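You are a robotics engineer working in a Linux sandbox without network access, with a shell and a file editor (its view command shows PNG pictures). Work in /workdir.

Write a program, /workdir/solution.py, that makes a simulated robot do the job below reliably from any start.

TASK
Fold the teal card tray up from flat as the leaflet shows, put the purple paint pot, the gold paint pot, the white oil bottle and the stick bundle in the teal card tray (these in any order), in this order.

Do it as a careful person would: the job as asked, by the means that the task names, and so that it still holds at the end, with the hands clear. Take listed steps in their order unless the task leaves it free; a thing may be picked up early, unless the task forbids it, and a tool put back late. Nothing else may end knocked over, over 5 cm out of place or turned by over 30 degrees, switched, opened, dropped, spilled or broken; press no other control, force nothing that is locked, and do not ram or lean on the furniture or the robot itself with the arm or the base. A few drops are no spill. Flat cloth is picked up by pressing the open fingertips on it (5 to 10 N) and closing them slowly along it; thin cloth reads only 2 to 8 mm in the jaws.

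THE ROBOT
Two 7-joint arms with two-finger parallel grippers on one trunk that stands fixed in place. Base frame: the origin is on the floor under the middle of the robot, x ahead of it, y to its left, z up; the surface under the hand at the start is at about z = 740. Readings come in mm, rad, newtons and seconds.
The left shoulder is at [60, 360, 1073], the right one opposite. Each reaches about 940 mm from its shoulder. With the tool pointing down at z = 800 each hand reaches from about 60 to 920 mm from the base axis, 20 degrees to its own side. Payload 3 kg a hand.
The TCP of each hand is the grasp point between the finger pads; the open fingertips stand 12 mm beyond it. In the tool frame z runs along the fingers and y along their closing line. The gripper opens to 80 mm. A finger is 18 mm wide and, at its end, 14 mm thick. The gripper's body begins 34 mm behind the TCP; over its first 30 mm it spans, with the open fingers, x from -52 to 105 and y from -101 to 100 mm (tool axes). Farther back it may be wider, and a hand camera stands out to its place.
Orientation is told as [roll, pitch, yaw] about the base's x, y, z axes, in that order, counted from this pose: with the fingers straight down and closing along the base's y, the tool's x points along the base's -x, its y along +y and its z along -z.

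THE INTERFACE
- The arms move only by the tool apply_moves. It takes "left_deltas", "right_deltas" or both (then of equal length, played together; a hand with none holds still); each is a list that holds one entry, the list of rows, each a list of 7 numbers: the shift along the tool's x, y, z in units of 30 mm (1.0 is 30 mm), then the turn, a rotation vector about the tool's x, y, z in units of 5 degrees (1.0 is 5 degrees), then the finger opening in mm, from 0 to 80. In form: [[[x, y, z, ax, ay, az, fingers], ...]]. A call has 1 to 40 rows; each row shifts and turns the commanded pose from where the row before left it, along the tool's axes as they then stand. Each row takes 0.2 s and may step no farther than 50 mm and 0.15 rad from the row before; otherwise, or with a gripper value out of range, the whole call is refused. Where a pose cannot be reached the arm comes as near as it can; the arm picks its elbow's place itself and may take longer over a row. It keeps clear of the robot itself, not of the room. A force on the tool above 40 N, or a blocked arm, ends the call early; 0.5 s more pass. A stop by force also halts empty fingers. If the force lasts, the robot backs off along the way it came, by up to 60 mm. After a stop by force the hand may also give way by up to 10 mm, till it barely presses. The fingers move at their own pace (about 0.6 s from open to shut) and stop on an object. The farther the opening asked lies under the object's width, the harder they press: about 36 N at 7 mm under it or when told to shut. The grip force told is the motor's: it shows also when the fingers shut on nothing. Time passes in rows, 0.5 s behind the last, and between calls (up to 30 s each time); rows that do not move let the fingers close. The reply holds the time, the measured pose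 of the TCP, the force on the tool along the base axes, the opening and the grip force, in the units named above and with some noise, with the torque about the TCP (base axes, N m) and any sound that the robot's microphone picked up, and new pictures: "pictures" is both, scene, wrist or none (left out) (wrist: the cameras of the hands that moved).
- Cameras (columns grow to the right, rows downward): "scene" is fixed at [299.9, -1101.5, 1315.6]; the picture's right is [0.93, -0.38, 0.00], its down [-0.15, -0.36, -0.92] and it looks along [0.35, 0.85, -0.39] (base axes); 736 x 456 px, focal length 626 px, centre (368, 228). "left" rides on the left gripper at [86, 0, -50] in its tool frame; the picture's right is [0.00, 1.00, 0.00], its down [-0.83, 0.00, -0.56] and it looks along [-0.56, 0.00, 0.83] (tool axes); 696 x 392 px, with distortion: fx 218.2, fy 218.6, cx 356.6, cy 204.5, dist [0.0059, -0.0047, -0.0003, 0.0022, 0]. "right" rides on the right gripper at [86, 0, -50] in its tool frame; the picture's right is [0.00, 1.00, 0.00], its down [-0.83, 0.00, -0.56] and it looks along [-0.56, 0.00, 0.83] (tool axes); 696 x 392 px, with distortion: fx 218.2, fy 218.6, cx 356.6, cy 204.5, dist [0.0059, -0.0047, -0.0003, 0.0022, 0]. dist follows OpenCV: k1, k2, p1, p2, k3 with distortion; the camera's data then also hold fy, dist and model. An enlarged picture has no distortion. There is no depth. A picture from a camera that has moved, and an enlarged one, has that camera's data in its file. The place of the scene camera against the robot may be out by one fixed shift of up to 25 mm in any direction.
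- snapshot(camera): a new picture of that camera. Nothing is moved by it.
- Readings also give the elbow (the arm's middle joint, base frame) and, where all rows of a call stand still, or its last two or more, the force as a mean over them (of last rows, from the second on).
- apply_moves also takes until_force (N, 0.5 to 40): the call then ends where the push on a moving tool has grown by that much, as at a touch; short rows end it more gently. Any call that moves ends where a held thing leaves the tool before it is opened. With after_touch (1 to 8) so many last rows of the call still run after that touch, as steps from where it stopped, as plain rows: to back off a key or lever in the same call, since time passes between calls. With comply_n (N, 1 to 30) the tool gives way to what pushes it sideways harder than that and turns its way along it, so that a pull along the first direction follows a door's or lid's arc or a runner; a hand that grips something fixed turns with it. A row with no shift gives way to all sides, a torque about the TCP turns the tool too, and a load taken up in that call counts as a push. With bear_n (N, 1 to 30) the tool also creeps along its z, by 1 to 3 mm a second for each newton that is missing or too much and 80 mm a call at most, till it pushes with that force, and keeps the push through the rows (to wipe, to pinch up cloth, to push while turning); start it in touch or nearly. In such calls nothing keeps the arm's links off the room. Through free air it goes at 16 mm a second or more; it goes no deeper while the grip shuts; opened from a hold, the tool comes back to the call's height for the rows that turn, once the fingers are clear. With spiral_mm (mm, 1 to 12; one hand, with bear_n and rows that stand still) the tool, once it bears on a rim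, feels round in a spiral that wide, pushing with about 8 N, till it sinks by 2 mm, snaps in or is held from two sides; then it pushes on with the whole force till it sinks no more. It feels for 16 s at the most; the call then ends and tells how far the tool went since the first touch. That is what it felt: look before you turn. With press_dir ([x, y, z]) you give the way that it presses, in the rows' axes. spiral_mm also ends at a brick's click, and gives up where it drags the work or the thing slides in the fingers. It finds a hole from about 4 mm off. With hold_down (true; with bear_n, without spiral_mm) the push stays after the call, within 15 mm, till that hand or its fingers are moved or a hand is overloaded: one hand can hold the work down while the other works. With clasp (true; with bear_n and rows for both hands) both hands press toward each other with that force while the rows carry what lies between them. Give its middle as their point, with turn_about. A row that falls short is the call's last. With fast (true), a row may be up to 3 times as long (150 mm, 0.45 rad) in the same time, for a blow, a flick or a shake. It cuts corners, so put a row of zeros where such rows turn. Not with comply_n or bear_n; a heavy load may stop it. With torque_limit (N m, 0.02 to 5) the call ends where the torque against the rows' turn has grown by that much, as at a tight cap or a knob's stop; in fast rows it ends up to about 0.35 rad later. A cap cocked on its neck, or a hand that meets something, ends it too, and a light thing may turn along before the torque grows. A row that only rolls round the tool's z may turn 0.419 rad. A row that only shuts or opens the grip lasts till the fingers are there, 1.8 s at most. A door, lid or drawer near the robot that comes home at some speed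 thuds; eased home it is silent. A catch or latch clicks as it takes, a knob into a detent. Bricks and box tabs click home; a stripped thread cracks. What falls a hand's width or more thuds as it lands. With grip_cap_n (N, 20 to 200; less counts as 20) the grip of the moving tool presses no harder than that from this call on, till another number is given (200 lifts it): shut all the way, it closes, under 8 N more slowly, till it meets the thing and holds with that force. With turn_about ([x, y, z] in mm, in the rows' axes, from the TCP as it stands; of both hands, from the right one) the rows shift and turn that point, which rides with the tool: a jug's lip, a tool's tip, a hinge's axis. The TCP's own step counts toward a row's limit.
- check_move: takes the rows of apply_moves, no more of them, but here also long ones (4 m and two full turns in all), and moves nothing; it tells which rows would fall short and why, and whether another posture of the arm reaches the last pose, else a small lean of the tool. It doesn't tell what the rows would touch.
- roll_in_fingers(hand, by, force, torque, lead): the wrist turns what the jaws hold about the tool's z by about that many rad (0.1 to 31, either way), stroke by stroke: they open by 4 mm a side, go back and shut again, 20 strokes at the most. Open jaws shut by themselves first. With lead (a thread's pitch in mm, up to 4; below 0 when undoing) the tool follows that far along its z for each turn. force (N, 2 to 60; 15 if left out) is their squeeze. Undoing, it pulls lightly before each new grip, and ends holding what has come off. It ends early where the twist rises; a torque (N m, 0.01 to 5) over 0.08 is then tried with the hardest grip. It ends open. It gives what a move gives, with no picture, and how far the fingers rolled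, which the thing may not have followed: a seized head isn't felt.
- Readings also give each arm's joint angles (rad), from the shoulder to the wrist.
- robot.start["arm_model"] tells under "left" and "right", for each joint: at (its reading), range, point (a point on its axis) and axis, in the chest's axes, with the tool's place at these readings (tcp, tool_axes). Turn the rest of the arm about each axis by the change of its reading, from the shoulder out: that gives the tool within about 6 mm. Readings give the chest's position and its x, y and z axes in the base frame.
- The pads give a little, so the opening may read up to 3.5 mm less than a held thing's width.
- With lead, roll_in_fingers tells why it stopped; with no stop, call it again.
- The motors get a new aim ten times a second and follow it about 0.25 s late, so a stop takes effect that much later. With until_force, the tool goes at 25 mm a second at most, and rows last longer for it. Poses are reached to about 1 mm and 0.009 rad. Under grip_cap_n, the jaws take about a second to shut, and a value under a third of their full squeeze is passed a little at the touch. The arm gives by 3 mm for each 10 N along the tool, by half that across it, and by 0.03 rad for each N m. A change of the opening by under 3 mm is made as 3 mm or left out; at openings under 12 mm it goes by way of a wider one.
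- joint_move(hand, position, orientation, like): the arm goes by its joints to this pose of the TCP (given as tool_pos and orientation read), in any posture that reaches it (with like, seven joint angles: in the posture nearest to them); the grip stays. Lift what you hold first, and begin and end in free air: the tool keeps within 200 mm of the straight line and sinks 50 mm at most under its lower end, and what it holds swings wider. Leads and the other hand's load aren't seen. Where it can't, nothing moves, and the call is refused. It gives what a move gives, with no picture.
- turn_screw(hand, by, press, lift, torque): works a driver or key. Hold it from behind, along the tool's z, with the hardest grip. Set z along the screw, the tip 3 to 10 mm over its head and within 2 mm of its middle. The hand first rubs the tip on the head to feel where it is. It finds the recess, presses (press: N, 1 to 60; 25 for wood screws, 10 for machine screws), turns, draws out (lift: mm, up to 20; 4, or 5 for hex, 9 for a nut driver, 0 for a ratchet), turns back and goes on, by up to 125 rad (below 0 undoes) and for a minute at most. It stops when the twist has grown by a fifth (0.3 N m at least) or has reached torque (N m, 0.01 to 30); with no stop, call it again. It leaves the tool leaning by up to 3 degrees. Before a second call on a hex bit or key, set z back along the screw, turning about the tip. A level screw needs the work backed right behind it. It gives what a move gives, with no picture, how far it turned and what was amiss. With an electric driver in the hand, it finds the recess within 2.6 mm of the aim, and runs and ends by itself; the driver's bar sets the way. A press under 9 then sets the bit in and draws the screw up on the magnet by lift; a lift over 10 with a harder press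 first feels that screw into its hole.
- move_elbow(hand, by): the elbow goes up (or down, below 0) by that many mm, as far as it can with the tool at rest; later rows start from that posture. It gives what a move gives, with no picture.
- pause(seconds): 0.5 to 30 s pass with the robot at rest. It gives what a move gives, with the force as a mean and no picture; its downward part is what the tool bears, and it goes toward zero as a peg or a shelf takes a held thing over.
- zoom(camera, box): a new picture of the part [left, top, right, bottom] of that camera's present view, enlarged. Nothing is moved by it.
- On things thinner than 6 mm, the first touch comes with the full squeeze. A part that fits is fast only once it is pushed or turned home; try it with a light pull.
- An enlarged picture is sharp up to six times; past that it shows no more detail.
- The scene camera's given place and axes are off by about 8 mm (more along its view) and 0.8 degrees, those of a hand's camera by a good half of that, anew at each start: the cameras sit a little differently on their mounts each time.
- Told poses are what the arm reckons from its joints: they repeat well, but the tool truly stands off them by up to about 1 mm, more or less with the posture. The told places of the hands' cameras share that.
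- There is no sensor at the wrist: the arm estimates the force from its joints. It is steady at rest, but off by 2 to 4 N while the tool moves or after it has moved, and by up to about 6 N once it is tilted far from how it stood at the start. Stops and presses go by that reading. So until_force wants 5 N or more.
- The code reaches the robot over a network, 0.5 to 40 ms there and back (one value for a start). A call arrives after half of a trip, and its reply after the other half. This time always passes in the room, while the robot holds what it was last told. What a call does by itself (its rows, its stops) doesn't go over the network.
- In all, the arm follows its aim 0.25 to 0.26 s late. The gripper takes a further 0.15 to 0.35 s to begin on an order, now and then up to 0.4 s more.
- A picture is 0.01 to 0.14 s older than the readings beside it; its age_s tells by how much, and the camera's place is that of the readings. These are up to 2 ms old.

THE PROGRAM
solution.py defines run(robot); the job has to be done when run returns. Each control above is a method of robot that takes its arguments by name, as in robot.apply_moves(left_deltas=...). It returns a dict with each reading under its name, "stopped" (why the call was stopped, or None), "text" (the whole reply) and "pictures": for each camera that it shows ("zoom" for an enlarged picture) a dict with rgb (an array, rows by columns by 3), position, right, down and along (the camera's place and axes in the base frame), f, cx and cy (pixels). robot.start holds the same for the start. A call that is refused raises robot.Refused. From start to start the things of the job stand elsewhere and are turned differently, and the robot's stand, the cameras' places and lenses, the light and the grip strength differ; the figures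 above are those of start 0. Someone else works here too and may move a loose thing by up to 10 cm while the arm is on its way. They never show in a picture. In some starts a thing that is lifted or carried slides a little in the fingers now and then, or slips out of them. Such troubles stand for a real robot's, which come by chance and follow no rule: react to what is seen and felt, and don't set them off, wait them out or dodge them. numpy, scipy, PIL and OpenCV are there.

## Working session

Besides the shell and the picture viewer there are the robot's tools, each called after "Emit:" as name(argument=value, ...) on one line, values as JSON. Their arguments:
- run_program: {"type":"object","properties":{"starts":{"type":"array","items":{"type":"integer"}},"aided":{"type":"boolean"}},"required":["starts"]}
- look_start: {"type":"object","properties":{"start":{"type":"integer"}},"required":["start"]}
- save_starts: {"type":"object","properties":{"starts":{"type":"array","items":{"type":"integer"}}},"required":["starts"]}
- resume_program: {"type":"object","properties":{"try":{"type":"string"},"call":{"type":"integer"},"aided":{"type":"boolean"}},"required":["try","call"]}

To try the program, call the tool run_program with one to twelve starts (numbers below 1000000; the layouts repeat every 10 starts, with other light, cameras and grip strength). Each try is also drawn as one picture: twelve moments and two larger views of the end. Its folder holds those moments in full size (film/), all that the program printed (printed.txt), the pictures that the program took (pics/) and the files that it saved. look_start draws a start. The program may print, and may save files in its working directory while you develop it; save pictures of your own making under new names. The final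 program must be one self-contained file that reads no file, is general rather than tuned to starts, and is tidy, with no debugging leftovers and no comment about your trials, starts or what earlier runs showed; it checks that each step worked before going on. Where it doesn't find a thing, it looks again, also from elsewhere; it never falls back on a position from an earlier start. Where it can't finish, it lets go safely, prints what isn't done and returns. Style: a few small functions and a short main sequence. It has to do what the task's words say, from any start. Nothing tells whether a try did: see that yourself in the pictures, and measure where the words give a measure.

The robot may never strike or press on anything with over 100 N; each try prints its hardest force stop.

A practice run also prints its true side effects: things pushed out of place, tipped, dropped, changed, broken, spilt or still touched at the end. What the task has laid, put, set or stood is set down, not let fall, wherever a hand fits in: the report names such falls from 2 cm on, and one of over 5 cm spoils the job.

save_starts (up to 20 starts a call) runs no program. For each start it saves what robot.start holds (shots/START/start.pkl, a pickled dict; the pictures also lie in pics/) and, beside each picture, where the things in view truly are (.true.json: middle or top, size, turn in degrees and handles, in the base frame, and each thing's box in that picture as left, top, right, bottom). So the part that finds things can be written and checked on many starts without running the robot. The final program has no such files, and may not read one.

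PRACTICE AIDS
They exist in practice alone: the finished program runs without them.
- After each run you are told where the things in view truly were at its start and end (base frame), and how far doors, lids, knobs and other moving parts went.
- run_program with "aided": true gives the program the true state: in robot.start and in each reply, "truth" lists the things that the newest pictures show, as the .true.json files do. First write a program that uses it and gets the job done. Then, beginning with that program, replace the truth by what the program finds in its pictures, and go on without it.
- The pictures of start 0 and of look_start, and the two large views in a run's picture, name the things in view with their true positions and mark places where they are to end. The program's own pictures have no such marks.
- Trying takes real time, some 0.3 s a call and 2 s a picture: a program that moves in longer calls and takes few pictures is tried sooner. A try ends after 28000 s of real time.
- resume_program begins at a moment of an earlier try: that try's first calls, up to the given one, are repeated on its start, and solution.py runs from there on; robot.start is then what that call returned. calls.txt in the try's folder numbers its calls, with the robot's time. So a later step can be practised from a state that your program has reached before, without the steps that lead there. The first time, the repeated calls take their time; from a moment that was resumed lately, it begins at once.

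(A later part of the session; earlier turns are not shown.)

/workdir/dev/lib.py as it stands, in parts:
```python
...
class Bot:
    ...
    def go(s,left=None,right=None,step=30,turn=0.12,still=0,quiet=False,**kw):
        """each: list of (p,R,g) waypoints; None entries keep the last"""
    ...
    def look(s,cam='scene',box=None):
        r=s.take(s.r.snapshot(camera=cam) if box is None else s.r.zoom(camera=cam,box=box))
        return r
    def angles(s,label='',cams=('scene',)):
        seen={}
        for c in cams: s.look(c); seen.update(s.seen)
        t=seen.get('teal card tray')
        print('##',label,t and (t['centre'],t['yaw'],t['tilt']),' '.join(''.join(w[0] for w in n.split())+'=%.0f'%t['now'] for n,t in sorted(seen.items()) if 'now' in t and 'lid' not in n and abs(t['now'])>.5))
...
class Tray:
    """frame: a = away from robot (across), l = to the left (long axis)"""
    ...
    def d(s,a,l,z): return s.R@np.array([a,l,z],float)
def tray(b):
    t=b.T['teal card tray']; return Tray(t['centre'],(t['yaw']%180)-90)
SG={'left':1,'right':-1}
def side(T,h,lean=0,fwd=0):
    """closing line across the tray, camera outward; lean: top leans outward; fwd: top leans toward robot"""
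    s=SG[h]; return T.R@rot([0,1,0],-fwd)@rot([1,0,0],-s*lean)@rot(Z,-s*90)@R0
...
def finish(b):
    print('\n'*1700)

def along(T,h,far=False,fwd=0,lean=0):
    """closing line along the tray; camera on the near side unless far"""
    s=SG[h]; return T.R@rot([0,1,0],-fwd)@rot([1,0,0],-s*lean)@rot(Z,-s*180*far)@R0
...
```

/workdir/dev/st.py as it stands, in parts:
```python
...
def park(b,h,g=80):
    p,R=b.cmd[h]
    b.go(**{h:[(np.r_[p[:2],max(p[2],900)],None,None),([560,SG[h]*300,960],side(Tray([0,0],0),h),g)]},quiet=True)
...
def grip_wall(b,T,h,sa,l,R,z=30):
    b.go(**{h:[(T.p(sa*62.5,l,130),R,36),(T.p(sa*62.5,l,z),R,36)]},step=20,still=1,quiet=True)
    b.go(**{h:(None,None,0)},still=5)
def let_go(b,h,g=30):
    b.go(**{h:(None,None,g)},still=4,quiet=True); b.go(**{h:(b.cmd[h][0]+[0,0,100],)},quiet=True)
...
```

Emit:
resume_program(try="runs/018_start7", call=60, aided=true)

```text
start 7: the program ran to its end; ended at 291 s after 63 calls; force stops 1, the hardest at 40 N; side effects: kit tray front is still touched; picture: runs/019_start7/film.png
truly, at the start (base frame, mm): teal card tray middle [718.0, -61.0, 741.0], turned -93.0 degrees; purple paint pot middle [702.0, 305.0, 771.0], turned -99.0 degrees; teal card tray inside top [722.0, -61.0, 743.0], turned -93.0 degrees; gold paint pot middle [811.0, 288.0, 771.0], turned -99.0 degrees; white oil bottle middle [686.0, -358.0, 781.0], turned -81.0 degrees; stick bundle middle [819.0, -336.0, 759.0], turned 9.0 degrees; teal card tray left inner wall middle [728.0, 123.0, 741.0], turned to 0.0 degrees (shut 90.0, open 0.0); teal card tray left front ear middle [638.0, 65.0, 741.0], turned to 0.0 degrees (shut 90.0, open 0.0); pot board middle [752.0, 297.0, 744.0], turned -99.0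 degrees; teal card tray left wall top middle [726.0, 93.0, 741.0], turned to 0.0 degrees (shut 90.0, open 0.0); teal card tray left outer wall middle [724.0, 64.0, 741.0], turned to 0.0 degrees (shut 90.0, open 0.0); teal card tray right front ear middle [624.0, -178.0, 741.0], turned to 0.0 degrees (shut 90.0, open 0.0); teal card tray left back ear middle [811.0, 56.0, 741.0], turned to 0.0 degrees (shut 90.0, open 0.0); teal card tray right inner wall middle [707.0, -245.0, 741.0], turned to 0.0 degrees (shut 90.0, open 0.0); teal card tray right wall top middle [709.0, -216.0, 741.0], turned to 0.0 degrees (shut 90.0, open 0.0); teal card tray front wall middle [629.0, -56.0, 741.0], turned to 0.0 degrees (shut 90.0, open 0.0)
truly, at the end (base frame, mm): teal card tray middle [593.0, -44.0, 744.0], turned 89.0 degrees; purple paint pot middle [702.0, 305.0, 771.0], turned -99.0 degrees; teal card tray inside top [589.0, -44.0, 745.0], turned 89.0 degrees; gold paint pot middle [811.0, 288.0, 771.0], turned -99.0 degrees; white oil bottle middle [686.0, -358.0, 781.0], turned -81.0 degrees; stick bundle middle [819.0, -336.0, 759.0], turned 9.0 degrees; teal card tray left front ear middle [626.0, -138.0, 767.0], turned to 93.6 degrees (shut 90.0, open 0.0); teal card tray front wall middle [655.0, -45.0, 770.0], turned to 89.5 degrees (shut 90.0, open 0.0); teal card tray left outer wall middle [591.0, -169.0, 742.0], turned to 1.2 degrees (shut 90.0, open 0.0); teal card tray left back ear middle [554.0, -137.0, 770.0], turned to 92.7 degrees (shut 90.0, open 0.0); teal card tray left wall top middle [591.0, -198.0, 742.0], turned to 0.1 degrees (shut 90.0, open 0.0); teal card tray right back ear middle [558.0, 50.0, 774.0], turned to 92.7 degrees (shut 90.0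, open 0.0); teal card tray left inner wall middle [590.0, -228.0, 742.0], turned to -0.0 degrees (shut 90.0, open 0.0); teal card tray right inner wall middle [596.0, 127.0, 791.0], turned to -0.0 degrees (shut 90.0, open 0.0); teal card tray right wall top middle [596.0, 103.0, 776.0], turned to 0.0 degrees (shut 90.0, open 0.0); teal card tray back wall middle [529.0, -43.0, 770.0], turned to 83.7 degrees (shut 90.0, open 0.0)
truly, parts that move: teal card tray left inner wall turns from 90 (shut) to 0 (open) degrees: 0 at the start, 0 to 0 on the way, -0 at the end; teal card tray left front ear turns from 90 (shut) to 0 (open) degrees: 0 at the start, -10.2 to 157.7 on the way, 93.6 at the end; teal card tray left wall top turns from 90 (shut) to 0 (open) degrees: 0 at the start, 0 to 0.1 on the way, 0.1 at the end; teal card tray left outer wall turns from 90 (shut) to 0 (open) degrees: 0 at the start, 0 to 2.1 on the way, 1.2 at the end; teal card tray right front ear turns from 90 (shut) to 0 (open) degrees: 0 at the start, -10.2 to 156.5 on the way, 92.5 at the end; teal card tray left back ear turns from 90 (shut) to 0 (open) degrees: 0 at the start, -13.2 to 156.9 on the way, 92.7 at the end; teal card tray right inner wall turns from 90 (shut) to 0 (open) degrees: 0 at the start, 0 to 0 on the way, -0 at the end; teal card tray right wall top turns from 90 (shut) to 0 (open) degrees: 0 at the start, 0 to 0.1 on the way, 0 at the end
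# free ([593.0, -44.0, 741.0], 89.0, 0) fw=83 lbe=93 lfe=94 rbe=93 rfe=92
## ears ([593.0, -44.0, 741.0], 89.0, 0) lbe=93 lfe=94
  r t275 p[ 653.7 -114.3  769. ] err[-0.6  0.8 -1. ] F[-1.6 -2.4 -2.8] w2.9  
  l t280 p[533.5  81.6 716.1] err[-2.5 -2.4  0.4] F[-6.1  0.8  1.8] w0.0 STOP stopped in row 19 (left hand): the force on the tool passed its limit at 40 N (the readings are from 
  l t283 p[535.5  94.3 757. ] err[-0.5  1.  -1.2] F[-3.6  4.2 -4.9] w0.0  
## end 45 ([595.0, -45.0, 750.0], 89.0, 5) fw=92 lbe=93 lfe=94 low=2 rbe=93 rfe=92 row=24
  l t286 p[535.8  70.5 775. ] err[-0.2  1.1 -0.7] F[-2.8  3.3 -3. ] w0.0  
## end 85 ([594.0, -45.0, 749.0], 89.0, 4) fw=92 lbe=93 lfe=94 low=2 rbe=93 rfe=92 row=78
## raised ([593.0, -44.0, 744.0], 89.0, 1) bw=84 fw=90 lbe=93 lfe=94 low=1 rbe=93
```

```bash
cd /workdir; dev/pr | head -26 | cut -c1-260
```

```text
## s ([593.0, -44.0, 742.0], 89.0, 0) bw=84 fw=83 lbe=-1 lfe=-1 rbe=-1
  r t143 p[ 529.  -112.8  770.1] err[-0.3  0.1  0.1] F[-0.3 -1.  -3.8] w2.9  
  l t146 p[503.2  73.8 773.8] err[-0.1 -0.6 -0.2] F[-1.2 -1.6 -1. ] w0.0  
  l t151 p[565.5  30.7 774.6] err[ 0.5 -0.8  0.6] F[ 0.1  0.9 -1.8] w0.0  
## ear pushed ([591.0, -44.0, 742.0], 89.0, 0) bw=90 fw=82 lbe=-1 rbe=156 rfe=-1
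## ear ([592.0, -44.0, 742.0], 89.0, 0) bw=90 lbe=-1 lfe=-1 rbe=93 rfe=-1
## free ([592.0, -44.0, 741.0], 89.0, 0) bw=84 lbe=-1 lfe=-1 rbe=93 rfe=-1
  r t174 p[ 653.1 -114.7  769.9] err[-0.2  0.4 -0.1] F[-0.7 -0.8 -1.4] w2.9  
  l t177 p[686.   69.8 774.5] err[ 0.2 -1.4  0.5] F[-0.4 -0.9 -0.3] w0.0  
  l t183 p[621.9  29.4 775.5] err[-0.7 -1.1  1.5] F[-1.   0.3 -0.1] w0.0  
## ear pushed ([593.0, -44.0, 742.0], 89.0, 0) bw=84 fw=90 lfe=-1 rbe=93 rfe=156
## ear ([593.0, -44.0, 742.0], 89.0, 0) fw=90 lbe=-1 lfe=-1 rbe=93 rfe=93
## free ([593.0, -44.0, 741.0], 89.0, 0) fw=83 lbe=-1 lfe=-1 rbe=93 rfe=93
  l t205 p[531.8  26.3 770.3] err[ 0.1 -0.8  0.3] F[-0.1  0.1  0.6] w2.9  
  r t209 p[ 499.6 -158.5  773.7] err[ 0.4  0.7 -0.3] F[-1.9 -1.5 -1.5] w0.0  
  r t215 p[ 563.  -117.9  774.2] err[0.6 0.6 0.2] F[ 0.5 -2.7 -1.8] w0.0  
## ear pushed ([592.0, -45.0, 742.0], 89.0, 0) bw=90 lbe=157 lfe=-1 rbe=93 rfe=93
## ear ([592.0, -44.0, 742.0], 89.0, 0) bw=90 lbe=93 lfe=-1 rbe=93 rfe=93
## free ([592.0, -44.0, 741.0], 89.0, 0) bw=84 lbe=93 lfe=-1 rbe=93 rfe=93
  l t237 p[655.4  23.8 770.5] err[-0.3 -1.1  0.5] F[0.1 0.7 0. ] w2.9  
  r t240 p[ 681.5 -161.4  773.4] err[-0.2  1.  -0.6] F[ 0.4  0.5 -1.6] w0.0  
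  r t246 p[ 619.9 -118.3  774.2] err[-0.1  1.2  0.2] F[-3.5 -2.  -2.2] w0.0  
## ear pushed ([594.0, -44.0, 742.0], 89.0, 0) bw=84 fw=90 lbe=93 lfe=158 rbe=93 rfe=92
## ear ([593.0, -44.0, 742.0], 89.0, 0) fw=90 lbe=93 lfe=94 rbe=93 rfe=92
## free ([593.0, -44.0, 741.0], 89.0, 0) fw=83 lbe=93 lfe=94 rbe=93 rfe=92
## ears ([593.0, -44.0, 741.0], 89.0, 0) lbe=93 lfe=94
```

```bash
cd /workdir/dev; tail -1 ../runs/019_start7/calls.txt; cat >> st.py <<'E'
def u2(deg): return np.array([np.cos(np.radians(deg)),np.sin(np.radians(deg))])
def flap(o,t,d): return np.array([98,1.5])+53*u2(o)+7*u2(o+t/2)+d*u2(o+t)+1.5*u2(o+t-90)
def roll_end(b,T,h,o0):
    s=SG[h]; R=along(T,h); G=60
    def over(k):
        o,t=o0+(88-o0)*k,92*k
        c=flap(o,t,36) if o+t>90 else flap(o,t,47.5)-[0,11.5]
        return T.p(0,s*(c[0]+14+G/2),c[1]+12),R,G
    def down(k):
        c=flap(88+2*k,92+88*k,26+12*min(1,2*k)); lo=99.5+28*(1-k)**2
        return T.p(0,s*(c[0]+lo)/2,c[1]+12),R,lo-c[0]
    p=over(0)[0]+T.d(0,s*14,0)
    b.go(**{h:[(p+[0,0,70],R,G),(p,R,G)]},step=20,still=1)
    for k0,k1 in((0,.5),(.5,1)):
        b.go(**{h:[over(k) for k in np.linspace(k0,k1,12)]},step=7,still=2); b.angles(f'over {k1}'); b.look('scene',BOX)
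    for k0,k1 in((0,.5),(.5,.8),(.8,1)):
        b.go(**{h:[down(k) for k in np.linspace(k0,k1,10)]},step=3,still=3); b.angles(f'down {k1}',(h,'scene'))
    b.go(**{h:(None,None,0)},still=5); b.angles('shut',(h,'scene'))
    let_go(b,h,40); b.angles('open',(h,'scene'))
E
cat > e11.py <<'E'
BOX=[120,220,400,400]
def run(robot):
    b=Bot(robot); b.angles('s')
    for h in SG: b.g[h]=0
    let_go(b,'right'); b.angles('s'); T=tray(b)
    grip_wall(b,T,'right',1,-72,side(T,'right'))
    roll_end(b,T,'left',38)
    let_go(b,'right'); park(b,'right'); b.angles('s'); b.look('scene',BOX)
    finish(b)
E
./mk lib.py st.py e11.py
```

```text
123 290.8 s snapshot
```

Emit:
resume_program(try="runs/019_start7", call=123, aided=true)

```text
start 7: the program ran to its end; ended at 335 s after 34 calls; force stops 1, the hardest at 40 N; side effects: none; picture: runs/020_start7/film.png
truly, at the start (base frame, mm): teal card tray middle [718.0, -61.0, 741.0], turned -93.0 degrees; purple paint pot middle [702.0, 305.0, 771.0], turned -99.0 degrees; teal card tray inside top [722.0, -61.0, 743.0], turned -93.0 degrees; gold paint pot middle [811.0, 288.0, 771.0], turned -99.0 degrees; white oil bottle middle [686.0, -358.0, 781.0], turned -81.0 degrees; stick bundle middle [819.0, -336.0, 759.0], turned 9.0 degrees; teal card tray left inner wall middle [728.0, 123.0, 741.0], turned to 0.0 degrees (shut 90.0, open 0.0); teal card tray left front ear middle [638.0, 65.0, 741.0], turned to 0.0 degrees (shut 90.0, open 0.0); pot board middle [752.0, 297.0, 744.0], turned -99.0 degrees; teal card tray left wall top middle [726.0, 93.0, 741.0], turned to 0.0 degrees (shut 90.0, open 0.0); teal card tray left outer wall middle [724.0, 64.0, 741.0], turned to 0.0 degrees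 (shut 90.0, open 0.0); teal card tray right front ear middle [624.0, -178.0, 741.0], turned to 0.0 degrees (shut 90.0, open 0.0); teal card tray left back ear middle [811.0, 56.0, 741.0], turned to 0.0 degrees (shut 90.0, open 0.0); teal card tray right inner wall middle [707.0, -245.0, 741.0], turned to 0.0 degrees (shut 90.0, open 0.0); teal card tray right wall top middle [709.0, -216.0, 741.0], turned to 0.0 degrees (shut 90.0, open 0.0); teal card tray front wall middle [629.0, -56.0, 741.0], turned to 0.0 degrees (shut 90.0, open 0.0)
truly, at the end (base frame, mm): teal card tray middle [594.0, -44.0, 741.0], turned 89.0 degrees; purple paint pot middle [702.0, 305.0, 771.0], turned -99.0 degrees; teal card tray inside top [590.0, -44.0, 743.0], turned 89.0 degrees; gold paint pot middle [811.0, 288.0, 771.0], turned -99.0 degrees; white oil bottle middle [686.0, -358.0, 781.0], turned -81.0 degrees; stick bundle middle [819.0, -336.0, 759.0], turned 9.0 degrees; teal card tray right inner wall middle [596.0, 60.0, 797.0], turned to 53.5 degrees (shut 90.0, open 0.0); teal card tray right wall top middle [596.0, 86.0, 787.0], turned to 57.1 degrees (shut 90.0, open 0.0); teal card tray right back ear middle [558.0, 53.0, 769.0], turned to 87.0 degrees (shut 90.0, open 0.0); teal card tray right front ear middle [633.0, 51.0, 770.0], turned to 89.5 degrees (shut 90.0, open 0.0); teal card tray right outer wall middle [596.0, 71.0, 762.0], turned to 51.8 degrees (shut 90.0, open 0.0); teal card tray back wall middle [530.0, -43.0, 768.0], turned to 84.0 degrees (shut 90.0, open 0.0); teal card tray front wall middle [659.0, -45.0, 768.0], turned to 83.2 degrees (shut 90.0, open 0.0); teal card tray left front ear middle [630.0, -138.0, 770.0], turned to 93.5 degrees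 (shut 90.0, open 0.0); teal card tray left back ear middle [555.0, -137.0, 769.0], turned to 92.6 degrees (shut 90.0, open 0.0); teal card tray left inner wall middle [591.0, -228.0, 742.0], turned to -0.0 degrees (shut 90.0, open 0.0)
truly, parts that move: teal card tray left inner wall turns from 90 (shut) to 0 (open) degrees: 0 at the start, 0 to 0 on the way, -0 at the end; teal card tray left front ear turns from 90 (shut) to 0 (open) degrees: 0 at the start, -0.9 to 157.7 on the way, 93.5 at the end; teal card tray left wall top turns from 90 (shut) to 0 (open) degrees: 0 at the start, 0 to 0.1 on the way, 0.1 at the end; teal card tray left outer wall turns from 90 (shut) to 0 (open) degrees: 0 at the start, 0 to 2.1 on the way, 0.6 at the end; teal card tray right front ear turns from 90 (shut) to 0 (open) degrees: 0 at the start, -0.9 to 156.5 on the way, 89.5 at the end; teal card tray left back ear turns from 90 (shut) to 0 (open) degrees: 0 at the start, -0.7 to 156.9 on the way, 92.6 at the end; teal card tray right inner wall turns from 90 (shut) to 0 (open) degrees: 0 at the start, 0 to 78.3 on the way, 53.5 at the end; teal card tray right wall top turns from 90 (shut) to 0 (open) degrees: 0 at the start, 0 to 99.6 on the way, 57.1 at the end
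0 lbe=93 lfe=94 low=1 rbe=92 rfe=92 riw=28 row=90 rwt=100
  l t320 p[594.7  43.9 774.7] err[ 0.1 -1.5  2.8] F[-1.1 -1.4  5.1] w22.0  
## down 0.8 ([594.0, -44.0, 741.0], 89.0, 0) fw=90 lbe=93 lfe=94 low=1 rbe=90 rfe=91 riw=58 row=90 rwt=99
  l t324 p[594.7  46.7 774.9] err[ 0.1 -3.8  6.4] F[-3.6 -2.9 13.6] w18.3  
## down 1 ([594.0, -44.0, 741.0], 89.0, 0) fw=90 lbe=93 lfe=94 low=1 rbe=90 rfe=91 riw=78 row=90 rwt=86
  l t325 p[594.7  46.8 774.9] err[ 0.1 -3.7  6.4] F[-3.8 -2.8 12.6] w18.0  
## shut ([594.0, -44.0, 741.0], 89.0, 0) fw=90 lbe=93 lfe=94 low=1 rbe=90 rfe=91 riw=78 row=90 rwt=86
## open ([594.0, -44.0, 742.0], 89.0, 0) fw=90 lbe=93 lfe=94 low=1 rbe=87 rfe=90 riw=54 row=52 rwt=57
## s ([594.0, -44.0, 741.0], 89.0, 0) bw=84 fw=83 lbe=93 lfe=94 rbe=87 rfe=90 riw=54 row=52 rwt=57
```

```bash
cd /workdir; dev/pr | head -11 | cut -c1-260; dev/mont L 'pics/*left.png,pics/*zoom.png' 3 0.72
```

```text
## s ([593.0, -44.0, 744.0], 89.0, 1) bw=84 fw=90 lbe=93 lfe=94 low=1 rbe=93
## s ([593.0, -44.0, 741.0], 89.0, 0) bw=84 fw=83 lbe=93 lfe=94 low=1 rbe=93 row=31
  r t298 p[ 654.1 -116.8  769.1] err[-0.1  0.3 -0.9] F[-1.1 -1.9 -1.6] w2.9  
  l t303 p[597.4 197.8 806.7] err[ 0.2  0.2 -0.3] F[-0.1  0.6 -0.9] w59.8  
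  l t308 p[596.  112.6 845. ] err[0.3 0.4 2.8] F[-3.1  2.6  2. ] w59.6  
## over 0.5 ([594.0, -44.0, 742.0], 89.0, 0) fw=90 lbe=93 lfe=94 low=1 rbe=93 rfe=92 riw=7 row=76 rwt=8
  l t312 p[594.6  58.9 813.5] err[-0.2 -0.1  0.5] F[-1.1  2.3  0.8] w59.6  
## over 1 ([594.0, -45.0, 742.0], 89.0, 0) fw=90 lbe=93 lfe=94 low=1 rbe=93 rfe=95 riw=11 row=91 rwt=72
  l t317 p[594.6  40.5 785.7] err[ 0.1 -1.   2.3] F[-1.2 -0.7  3.6] w41.8  
## down 0.5 ([594.0, -44.0, 742.0], 89.0, 0) fw=90 lbe=93 lfe=94 low=1 rbe=92 rfe=92 riw=28 row=90 rwt=100
  l t320 p[594.7  43.9 774.7] err[ 0.1 -1.5  2.8] F[-1.1 -1.4  5.1] w22.0  
/workdir/runs/020_start7 8
```

View /workdir/pics/a.png

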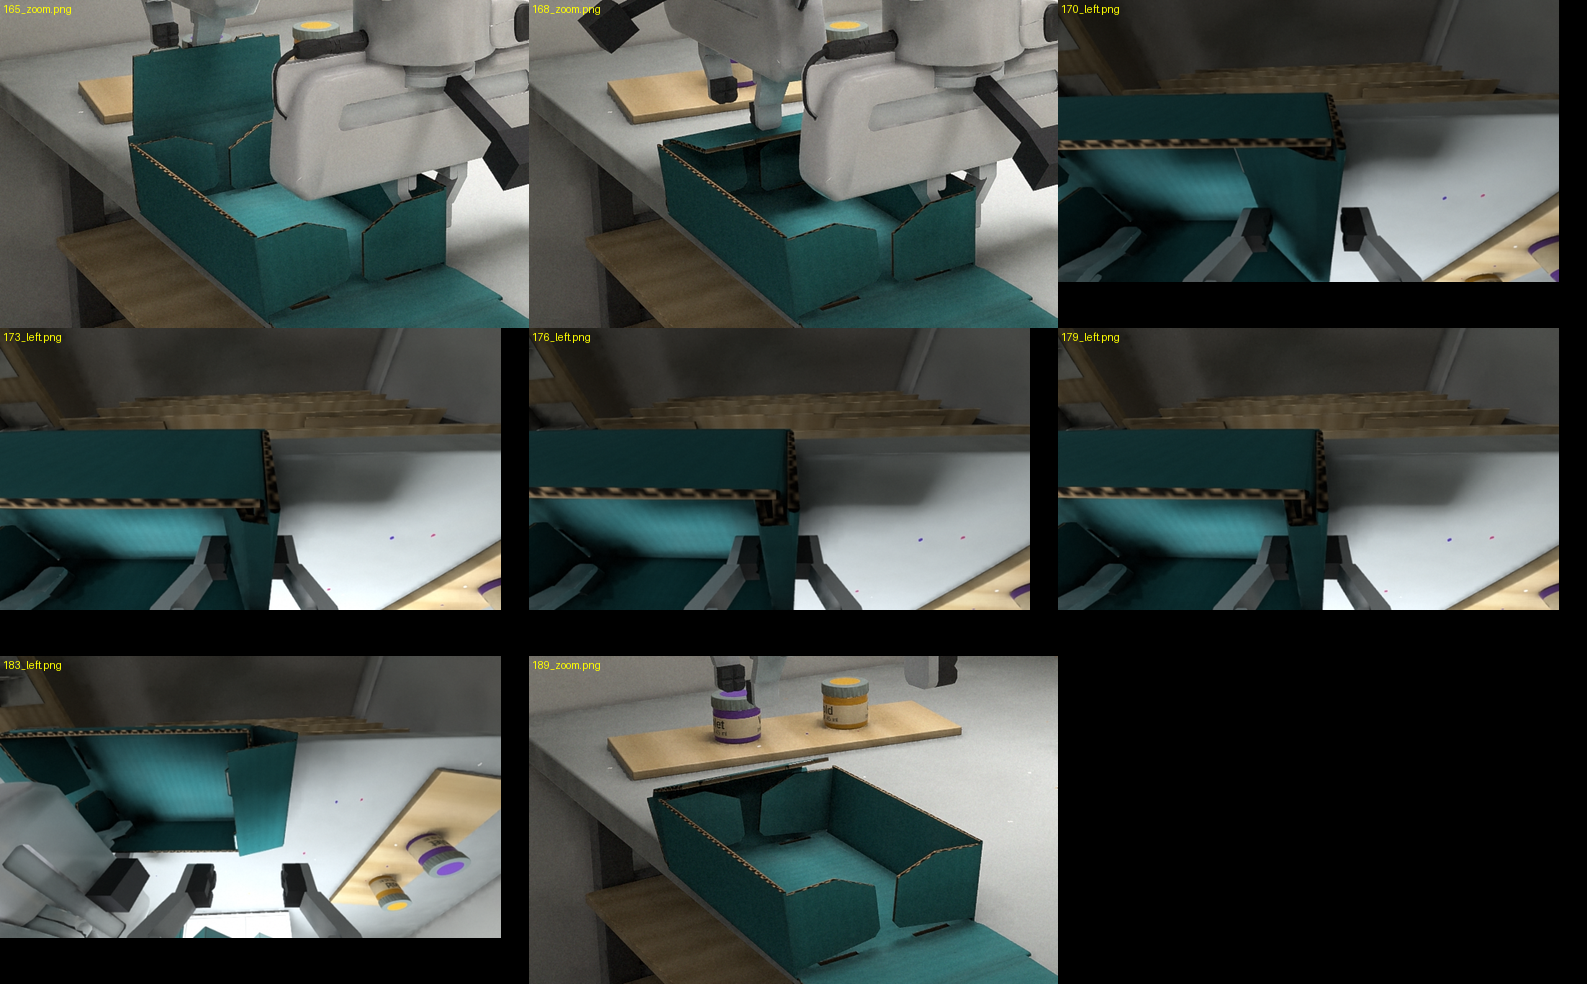

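```bash
cd /workdir/dev; grep -n "" ../runs/020_start7/calls.txt | sed -n 138,146p | cut -c1-100; cat > e12.py <<'E'
def run(robot):
    b=Bot(robot); h='left'; b.g['right']=0; b.g[h]=22; b.angles('s',(h,)); T=Tray([594,-44.5],-1); s=1
    b.go(left=(T.p(0,90,33),along(T,h),24),step=2,still=3); b.angles('pos',(h,))
    b.go(left=(T.p(0,94,33),None,0),step=1,still=5); b.angles('shut',(h,))
    b.go(left=(None,None,0),still=15); b.angles('wait',(h,))
    for lean in (4,8,12,0):
        b.go(left=(None,along(T,h,lean=lean),0),turn=.02,still=3); b.angles(f'lean {lean}',(h,))
    let_go(b,h,40); b.angles('open',(h,'scene'))
    finish(b)
E
./mk lib.py st.py e12.py
```

```text
138:138 316.8 s snapshot
139:139 316.8 s snapshot
140:140 319.9 s apply_moves
141:141 319.9 s snapshot
142:142 319.9 s snapshot
143:143 323.6 s apply_moves
144:144 323.6 s snapshot
145:145 323.6 s snapshot
146:146 325.3 s apply_moves
```

Emit:
resume_program(try="runs/020_start7", call=142, aided=true)

```text
start 7: the program ran to its end; ended at 340 s after 19 calls; force stops 0; side effects: kit tray front is still touched; picture: runs/021_start7/film.png
truly, at the start (base frame, mm): teal card tray middle [718.0, -61.0, 741.0], turned -93.0 degrees; purple paint pot middle [702.0, 305.0, 771.0], turned -99.0 degrees; teal card tray inside top [722.0, -61.0, 743.0], turned -93.0 degrees; gold paint pot middle [811.0, 288.0, 771.0], turned -99.0 degrees; white oil bottle middle [686.0, -358.0, 781.0], turned -81.0 degrees; stick bundle middle [819.0, -336.0, 759.0], turned 9.0 degrees; teal card tray left inner wall middle [728.0, 123.0, 741.0], turned to 0.0 degrees (shut 90.0, open 0.0); teal card tray left front ear middle [638.0, 65.0, 741.0], turned to 0.0 degrees (shut 90.0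, open 0.0); pot board middle [752.0, 297.0, 744.0], turned -99.0 degrees; teal card tray left wall top middle [726.0, 93.0, 741.0], turned to 0.0 degrees (shut 90.0, open 0.0); teal card tray left outer wall middle [724.0, 64.0, 741.0], turned to 0.0 degrees (shut 90.0, open 0.0); teal card tray right front ear middle [624.0, -178.0, 741.0], turned to 0.0 degrees (shut 90.0, open 0.0); teal card tray left back ear middle [811.0, 56.0, 741.0], turned to 0.0 degrees (shut 90.0, open 0.0); teal card tray right inner wall middle [707.0, -245.0, 741.0], turned to 0.0 degrees (shut 90.0, open 0.0); teal card tray right wall top middle [709.0, -216.0, 741.0], turned to 0.0 degrees (shut 90.0, open 0.0); teal card tray front wall middle [629.0, -56.0, 741.0], turned to 0.0 degrees (shut 90.0, open 0.0)
truly, at the end (base frame, mm): teal card tray middle [594.0, -44.0, 742.0], turned 89.0 degrees; purple paint pot middle [702.0, 305.0, 771.0], turned -99.0 degrees; teal card tray inside top [590.0, -44.0, 743.0], turned 89.0 degrees; gold paint pot middle [811.0, 288.0, 771.0], turned -99.0 degrees; white oil bottle middle [686.0, -358.0, 781.0], turned -81.0 degrees; stick bundle middle [819.0, -336.0, 759.0], turned 9.0 degrees; teal card tray left front ear middle [627.0, -138.0, 767.0], turned to 93.5 degrees (shut 90.0, open 0.0); teal card tray front wall middle [656.0, -45.0, 768.0], turned to 89.9 degrees (shut 90.0, open 0.0); teal card tray right wall top middle [596.0, 51.0, 795.0], turned to 75.2 degrees (shut 90.0, open 0.0); teal card tray left outer wall middle [592.0, -169.0, 742.0], turned to 0.7 degrees (shut 90.0, open 0.0); teal card tray right inner wall middle [595.0, 47.0, 770.0], turned to 103.8 degrees (shut 90.0, open 0.0); teal card tray left back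 ear middle [556.0, -137.0, 769.0], turned to 92.6 degrees (shut 90.0, open 0.0); teal card tray right outer wall middle [596.0, 54.0, 768.0], turned to 89.6 degrees (shut 90.0, open 0.0); teal card tray left wall top middle [592.0, -199.0, 742.0], turned to 0.1 degrees (shut 90.0, open 0.0); teal card tray right back ear middle [559.0, 52.0, 769.0], turned to 89.5 degrees (shut 90.0, open 0.0); teal card tray left inner wall middle [591.0, -228.0, 743.0], turned to -0.0 degrees (shut 90.0, open 0.0)
truly, parts that move: teal card tray left inner wall turns from 90 (shut) to 0 (open) degrees: 0 at the start, 0 to 0 on the way, -0 at the end; teal card tray left front ear turns from 90 (shut) to 0 (open) degrees: 0 at the start, 0 to 93.6 on the way, 93.5 at the end; teal card tray left wall top turns from 90 (shut) to 0 (open) degrees: 0 at the start, 0 to 0.1 on the way, 0.1 at the end; teal card tray left outer wall turns from 90 (shut) to 0 (open) degrees: 0 at the start, 0 to 1.2 on the way, 0.7 at the end; teal card tray right front ear turns from 90 (shut) to 0 (open) degrees: 0 at the start, 0 to 95.1 on the way, 89.6 at the end; teal card tray left back ear turns from 90 (shut) to 0 (open) degrees: 0 at the start, 0 to 92.7 on the way, 92.6 at the end; teal card tray right inner wall turns from 90 (shut) to 0 (open) degrees: 0 at the start, 0 to 119.8 on the way, 103.8 at the end; teal card tray right wall top turns from 90 (shut) to 0 (open) degrees: 0 at the start, 0 to 99.6 on the way, 75.2 at the end
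[-0.1  1.3 -0.4] F[-4.6  2.   7.7] w9.2  
## lean 4 ([595.0, -44.0, 742.0], 89.0, 0) fw=90 lbe=93 lfe=94 low=1 rbe=90 rfe=90 riw=113 row=90 rwt=67
  l t331 p[595.3  51.  772.9] err[-0.3  1.5 -0.1] F[-0.2 -0.5  3. ] w10.3  
## lean 8 ([595.0, -44.0, 742.0], 89.0, 0) fw=90 lbe=93 lfe=94 low=1 rbe=90 rfe=90 riw=118 row=90 rwt=62
  l t333 p[595.5  51.1 773. ] err[-0.1  1.6  0. ] F[-4.5  1.5  5.8] w11.4  
## lean 12 ([595.0, -44.0, 742.0], 89.0, 1) bw=85 fw=90 lbe=93 lfe=94 low=1 rbe=90 rfe=90 riw=120 row=90 rwt=60
  l t337 p[595.6  50.6 772.1] err[-0.   1.1 -0.9] F[-2.6 -0.1  6.9] w9.2  
## lean 0 ([595.0, -44.0, 742.0], 89.0, 0) fw=90 lbe=93 lfe=94 low=1 rbe=90 rfe=90 riw=105 row=90 rwt=75
## open ([594.0, -44.0, 742.0], 89.0, 0) fw=90 lbe=93 lfe=94 low=1 rbe=90 rfe=90 riw=104 row=90 rwt=75
```

```bash
cd /workdir; dev/pr | head -9 | cut -c1-260; dev/mont L 'pics/*left.png' 2 1 -2:; python3 -c "
from PIL import Image; a=Image.open('/workdir/pics/a.png'); import glob; b=Image.open(sorted(glob.glob('/workdir/runs/021_start7/film/*'))[-1]); W=Image.new('RGB',(1392,392+b.height)); W.paste(a,(0,0)); W.paste(b,(0,392)); W.save('/workdir/pics/a.png')"
```

```text
## s ([594.0, -44.0, 741.0], 89.0, 0) fw=90 lbe=93 lfe=94 low=1 rbe=90 rfe=91 riw=58 row=90 rwt=99
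  l t322 p[594.8  45.8 771. ] err[-0.8  0.3 -2. ] F[-1.3 -3.2  2.7] w25.5  
## pos ([594.0, -43.0, 741.0], 89.0, 0) bw=87 fw=90 lbe=93 lfe=94 low=1 rbe=90 rfe=91 riw=59 row=90 rwt=99
  l t324 p[595.5  50.8 772.5] err[-0.1  1.3 -0.5] F[-0.9 -1.1  3.9] w9.0  
## shut ([595.0, -44.0, 742.0], 89.0, 0) fw=90 lbe=93 lfe=94 low=1 rbe=90 rfe=90 riw=110 row=90 rwt=70
  l t328 p[595.4  50.8 772.4] err[-0.2  1.3 -0.6] F[-2.8 -0.2  7.4] w9.0  
## wait ([595.0, -44.0, 742.0], 89.0, 0) fw=90 lbe=93 lfe=94 low=1 rbe=90 rfe=90 riw=110 row=90 rwt=70
  l t329 p[595.5  50.8 772.6] err[-0.1  1.3 -0.4] F[-4.6  2.   7.7] w9.2  
## lean 4 ([595.0, -44.0, 742.0], 89.0, 0) fw=90 lbe=93 lfe=94 low=1 rbe=90 rfe=90 riw=113 row=90 rwt=67
/workdir/runs/021_start7 2
```

View /workdir/pics/a.png

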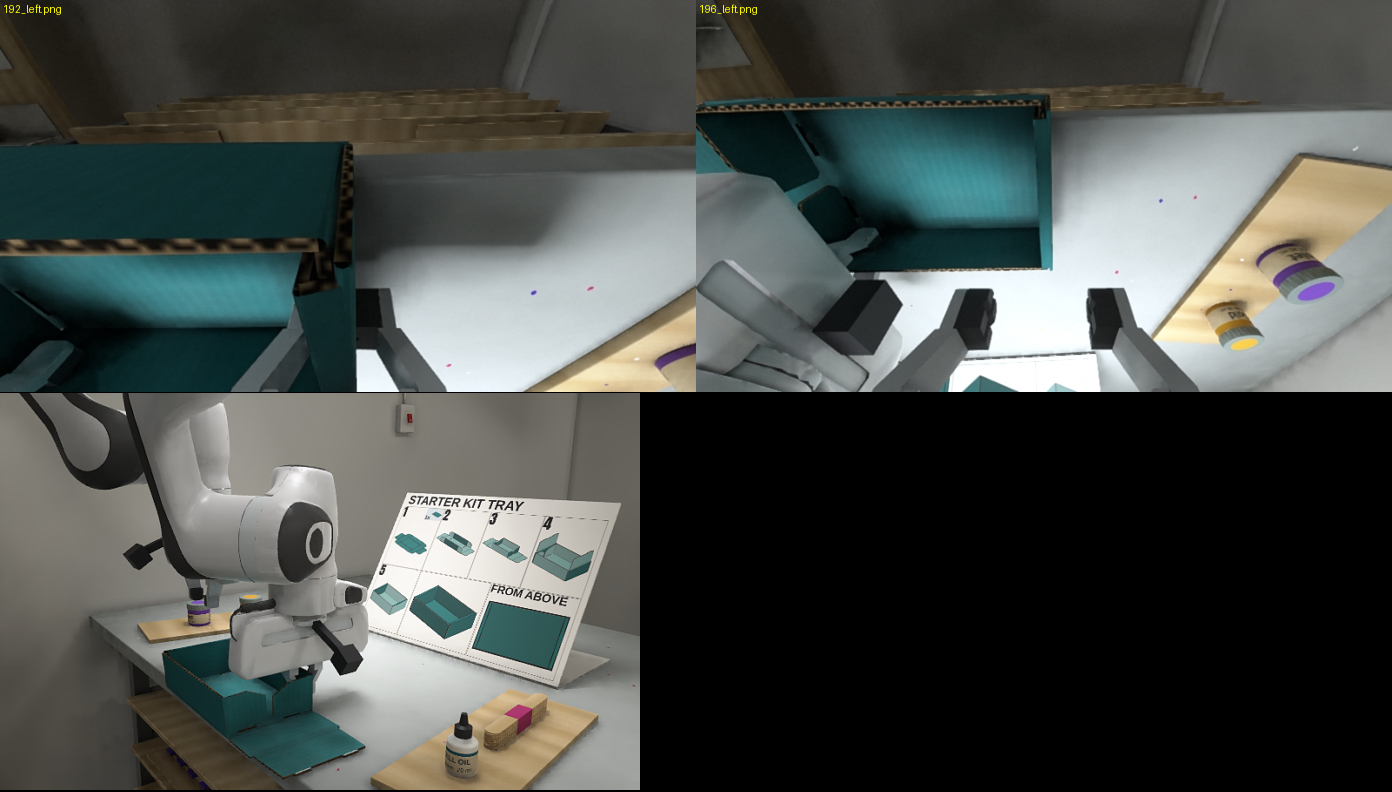

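```bash
cd /workdir/dev; grep -n "" ../runs/021_start7/calls.txt | sed -n 143,150p | cut -c1-100; cat > e13.py <<'E'
def run(robot):
    b=Bot(robot); h='left'; b.g['right']=0; b.g[h]=0; b.angles('s',(h,)); T=Tray([594.5,-44],-1); s=1
    for lean in (-4,-8,-12,0):
        r=b.go(left=(None,along(T,h,lean=lean),0),turn=.02,still=3); b.angles(f'lean {lean}',(h,))
    print(list(r.keys()))
    let_go(b,h,30); b.angles('open',(h,))
    b.go(left=(T.p(0,94.5,80),side(T,h),0),still=3)
    for z in (56,53,50,47):
        r=b.go(left=(T.p(0,94.5,z+12),),step=2,still=3); b.angles(f'press {z}',(h,))
    b.go(left=(T.p(0,94.5,150),),still=3); b.angles('up',(h,))
    finish(b)
E
./mk lib.py st.py e13.py
```

```text
143:143 319.9 s snapshot
144:144 321.5 s apply_moves
145:145 321.5 s snapshot
146:146 323.8 s apply_moves
147:147 323.8 s snapshot
148:148 327.5 s apply_moves
149:149 327.5 s snapshot
150:150 329.4 s apply_moves
```

Emit:
resume_program(try="runs/021_start7", call=147, aided=true)

```text
start 7: the program ran to its end; ended at 337 s after 13 calls; force stops 0; side effects: kit tray front is still touched; picture: runs/022_start7/film.png
truly, at the start (base frame, mm): teal card tray middle [718.0, -61.0, 741.0], turned -93.0 degrees; purple paint pot middle [702.0, 305.0, 771.0], turned -99.0 degrees; teal card tray inside top [722.0, -61.0, 743.0], turned -93.0 degrees; gold paint pot middle [811.0, 288.0, 771.0], turned -99.0 degrees; white oil bottle middle [686.0, -358.0, 781.0], turned -81.0 degrees; stick bundle middle [819.0, -336.0, 759.0], turned 9.0 degrees; teal card tray left inner wall middle [728.0, 123.0, 741.0], turned to 0.0 degrees (shut 90.0, open 0.0); teal card tray left front ear middle [638.0, 65.0, 741.0], turned to 0.0 degrees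 (shut 90.0, open 0.0); pot board middle [752.0, 297.0, 744.0], turned -99.0 degrees; teal card tray left wall top middle [726.0, 93.0, 741.0], turned to 0.0 degrees (shut 90.0, open 0.0); teal card tray left outer wall middle [724.0, 64.0, 741.0], turned to 0.0 degrees (shut 90.0, open 0.0); teal card tray right front ear middle [624.0, -178.0, 741.0], turned to 0.0 degrees (shut 90.0, open 0.0); teal card tray left back ear middle [811.0, 56.0, 741.0], turned to 0.0 degrees (shut 90.0, open 0.0); teal card tray right inner wall middle [707.0, -245.0, 741.0], turned to 0.0 degrees (shut 90.0, open 0.0); teal card tray right wall top middle [709.0, -216.0, 741.0], turned to 0.0 degrees (shut 90.0, open 0.0); teal card tray front wall middle [629.0, -56.0, 741.0], turned to 0.0 degrees (shut 90.0, open 0.0)
truly, at the end (base frame, mm): teal card tray middle [594.0, -44.0, 742.0], turned 89.0 degrees; purple paint pot middle [702.0, 305.0, 771.0], turned -99.0 degrees; teal card tray inside top [590.0, -44.0, 743.0], turned 89.0 degrees; gold paint pot middle [811.0, 288.0, 771.0], turned -99.0 degrees; white oil bottle middle [686.0, -358.0, 781.0], turned -81.0 degrees; stick bundle middle [819.0, -336.0, 759.0], turned 9.0 degrees; teal card tray left front ear middle [627.0, -138.0, 767.0], turned to 93.5 degrees (shut 90.0, open 0.0); teal card tray right wall top middle [596.0, 51.0, 795.0], turned to 80.9 degrees (shut 90.0, open 0.0); teal card tray front wall middle [656.0, -45.0, 768.0], turned to 90.1 degrees (shut 90.0, open 0.0); teal card tray left outer wall middle [592.0, -169.0, 742.0], turned to 0.7 degrees (shut 90.0, open 0.0); teal card tray right inner wall middle [596.0, 47.0, 770.0], turned to 98.2 degrees (shut 90.0, open 0.0); teal card tray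 right outer wall middle [596.0, 55.0, 768.0], turned to 89.5 degrees (shut 90.0, open 0.0); teal card tray left back ear middle [557.0, -137.0, 768.0], turned to 92.6 degrees (shut 90.0, open 0.0); teal card tray right back ear middle [560.0, 52.0, 768.0], turned to 89.5 degrees (shut 90.0, open 0.0); teal card tray left wall top middle [592.0, -199.0, 742.0], turned to 0.1 degrees (shut 90.0, open 0.0); teal card tray left inner wall middle [591.0, -228.0, 743.0], turned to -0.0 degrees (shut 90.0, open 0.0)
truly, parts that move: teal card tray left inner wall turns from 90 (shut) to 0 (open) degrees: 0 at the start, 0 to 0 on the way, -0 at the end; teal card tray left front ear turns from 90 (shut) to 0 (open) degrees: 0 at the start, 0 to 93.5 on the way, 93.5 at the end; teal card tray left wall top turns from 90 (shut) to 0 (open) degrees: 0 at the start, 0 to 0.1 on the way, 0.1 at the end; teal card tray left outer wall turns from 90 (shut) to 0 (open) degrees: 0 at the start, 0 to 0.7 on the way, 0.7 at the end; teal card tray right front ear turns from 90 (shut) to 0 (open) degrees: 0 at the start, 0 to 0 on the way, 0 at the end; teal card tray left back ear turns from 90 (shut) to 0 (open) degrees: 0 at the start, 0 to 92.6 on the way, 92.6 at the end; teal card tray right inner wall turns from 90 (shut) to 0 (open) degrees: 0 at the start, 0 to 110.4 on the way, 98.2 at the end; teal card tray right wall top turns from 90 (shut) to 0 (open) degrees: 0 at the start, 0 to 98.9 on the way, 80.9 at the end
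## s ([595.0, -44.0, 742.0], 89.0, 0) bw=85 fw=90 lbe=93 lfe=94 low=1 rbe=90 riw=110 row=90 rwt=70
  l t326 p[595.9  50.8 772.2] err[ 0.5 -0.1 -0.3] F[-3.7  0.7  6.8] w9.5  
## lean -4 ([595.0, -44.0, 742.0], 89.0, 0) bw=85 fw=90 lbe=93 lfe=94 low=1 rbe=90 riw=107 row=90 rwt=73
  l t328 p[595.5  50.4 771.9] err[ 0.1 -0.5 -0.6] F[-1.2  1.8  6.7] w10.6  
## lean -8 ([595.0, -44.0, 742.0], 89.0, 0) bw=85 fw=90 lbe=93 lfe=94 low=1 rbe=90 riw=102 row=90 rwt=79
  l t330 p[595.7  50.4 772.1] err[ 0.3 -0.5 -0.4] F[-1.8  1.4  4.8] w11.7  heard: click, click
## lean -12 ([595.0, -44.0, 742.0], 89.0, 0) bw=85 fw=90 lbe=93 lfe=94 low=1 rbe=90 riw=97 row=90 rwt=83
  l t333 p[595.   51.  771.4] err[-0.4  0.1 -1.1] F[-0.6  0.2  2.5] w9.2  
## lean 0 ([594.0, -44.0, 742.0], 89.0, 0) bw=87 fw=90 lbe=93 lfe=94 low=1 rbe=90 riw=100 row=90 rwt=81
['stopped', 'text', 't', 'left_tool_pos', 'left_orientation', 'left_ft_force', 'left_mean force', 'left_moment', 'left_width', 'left_gripper_force', 'left_joint angles', 'left_elbow', 'right_tool_pos', 'right_orientation', 'right_ft_force', 'right_mean force', 'right_moment', 'right_width', 'right_gripper_force', 'right_joint angles', 'right_elbow', "left joints allow a turn about the tool's z of", 'chest position', 'chest axes', 'stops so far', 'truth', 'pictures']
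## open ([594.0, -44.0, 742.0], 89.0, 0) fw=90 lbe=93 lfe=94 low=1 rbe=90 riw=98 row=90 rwt=81
  l t337 p[596.4  50.1 862.9] err[ 0.3 -0.4 42.9] F[ 0.  -1.   0.9] w0.0  left hand out of reach, approached as far as the arm can: row 3 (row 3: the arm would meet the other arm; short by 4.0 mm and 0.105 rad)
```

```bash
cd /workdir; dev/pr | head -12 | cut -c1-260
```

```text
## s ([595.0, -44.0, 742.0], 89.0, 0) bw=85 fw=90 lbe=93 lfe=94 low=1 rbe=90 riw=110 row=90 rwt=70
  l t326 p[595.9  50.8 772.2] err[ 0.5 -0.1 -0.3] F[-3.7  0.7  6.8] w9.5  
## lean -4 ([595.0, -44.0, 742.0], 89.0, 0) bw=85 fw=90 lbe=93 lfe=94 low=1 rbe=90 riw=107 row=90 rwt=73
  l t328 p[595.5  50.4 771.9] err[ 0.1 -0.5 -0.6] F[-1.2  1.8  6.7] w10.6  
## lean -8 ([595.0, -44.0, 742.0], 89.0, 0) bw=85 fw=90 lbe=93 lfe=94 low=1 rbe=90 riw=102 row=90 rwt=79
  l t330 p[595.7  50.4 772.1] err[ 0.3 -0.5 -0.4] F[-1.8  1.4  4.8] w11.7  heard: click, click
## lean -12 ([595.0, -44.0, 742.0], 89.0, 0) bw=85 fw=90 lbe=93 lfe=94 low=1 rbe=90 riw=97 row=90 rwt=83
  l t333 p[595.   51.  771.4] err[-0.4  0.1 -1.1] F[-0.6  0.2  2.5] w9.2  
## lean 0 ([594.0, -44.0, 742.0], 89.0, 0) bw=87 fw=90 lbe=93 lfe=94 low=1 rbe=90 riw=100 row=90 rwt=81
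['stopped', 'text', 't', 'left_tool_pos', 'left_orientation', 'left_ft_force', 'left_mean force', 'left_moment', 'left_width', 'left_gripper_force', 'left_joint angles', 'left_elbow', 'right_tool_pos', 'right_orientation
## open ([594.0, -44.0, 742.0], 89.0, 0) fw=90 lbe=93 lfe=94 low=1 rbe=90 riw=98 row=90 rwt=81
  l t337 p[596.4  50.1 862.9] err[ 0.3 -0.4 42.9] F[ 0.  -1.   0.9] w0.0  left hand out of reach, approached as far as the arm can: row 3 (row 3: the arm would meet the other arm; short by 4.0 mm and 0.105 rad)
```

```bash
cd /workdir/dev; cat > e13.py <<'E'
def run(robot):
    b=Bot(robot); h='left'; b.g['right']=0; b.g[h]=0; b.angles('s',(h,)); T=Tray([594.5,-44],-1); s=1
    b.go(left=(None,None,24),still=4); b.go(left=(T.p(0,94.5,85),),); b.angles('open',(h,))
    b.go(left=(T.p(0,98,75),None,0),still=4)
    for z in (57,55,53,50,47,44):
        r=b.go(left=(T.p(0,98,z+12),),step=2,still=3); b.angles(f'press {z}',(h,))
        if 'heard' in r['text']: print([ (k,r[k]) for k in r if 'hear' in k or 'sound' in k])
    b.go(left=(T.p(0,98,80),),still=3); b.angles('up',(h,))
    b.go(left=(T.p(0,98,47+12),),step=3,still=3); robot.pause(seconds=10)
    b.go(left=(T.p(0,98,120),),still=3); b.angles('up',(h,))
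    let_go(b,'right'); b.angles('free',(h,'right'))
    finish(b)
E
./mk lib.py st.py e13.py
```

```text
(no output)
```

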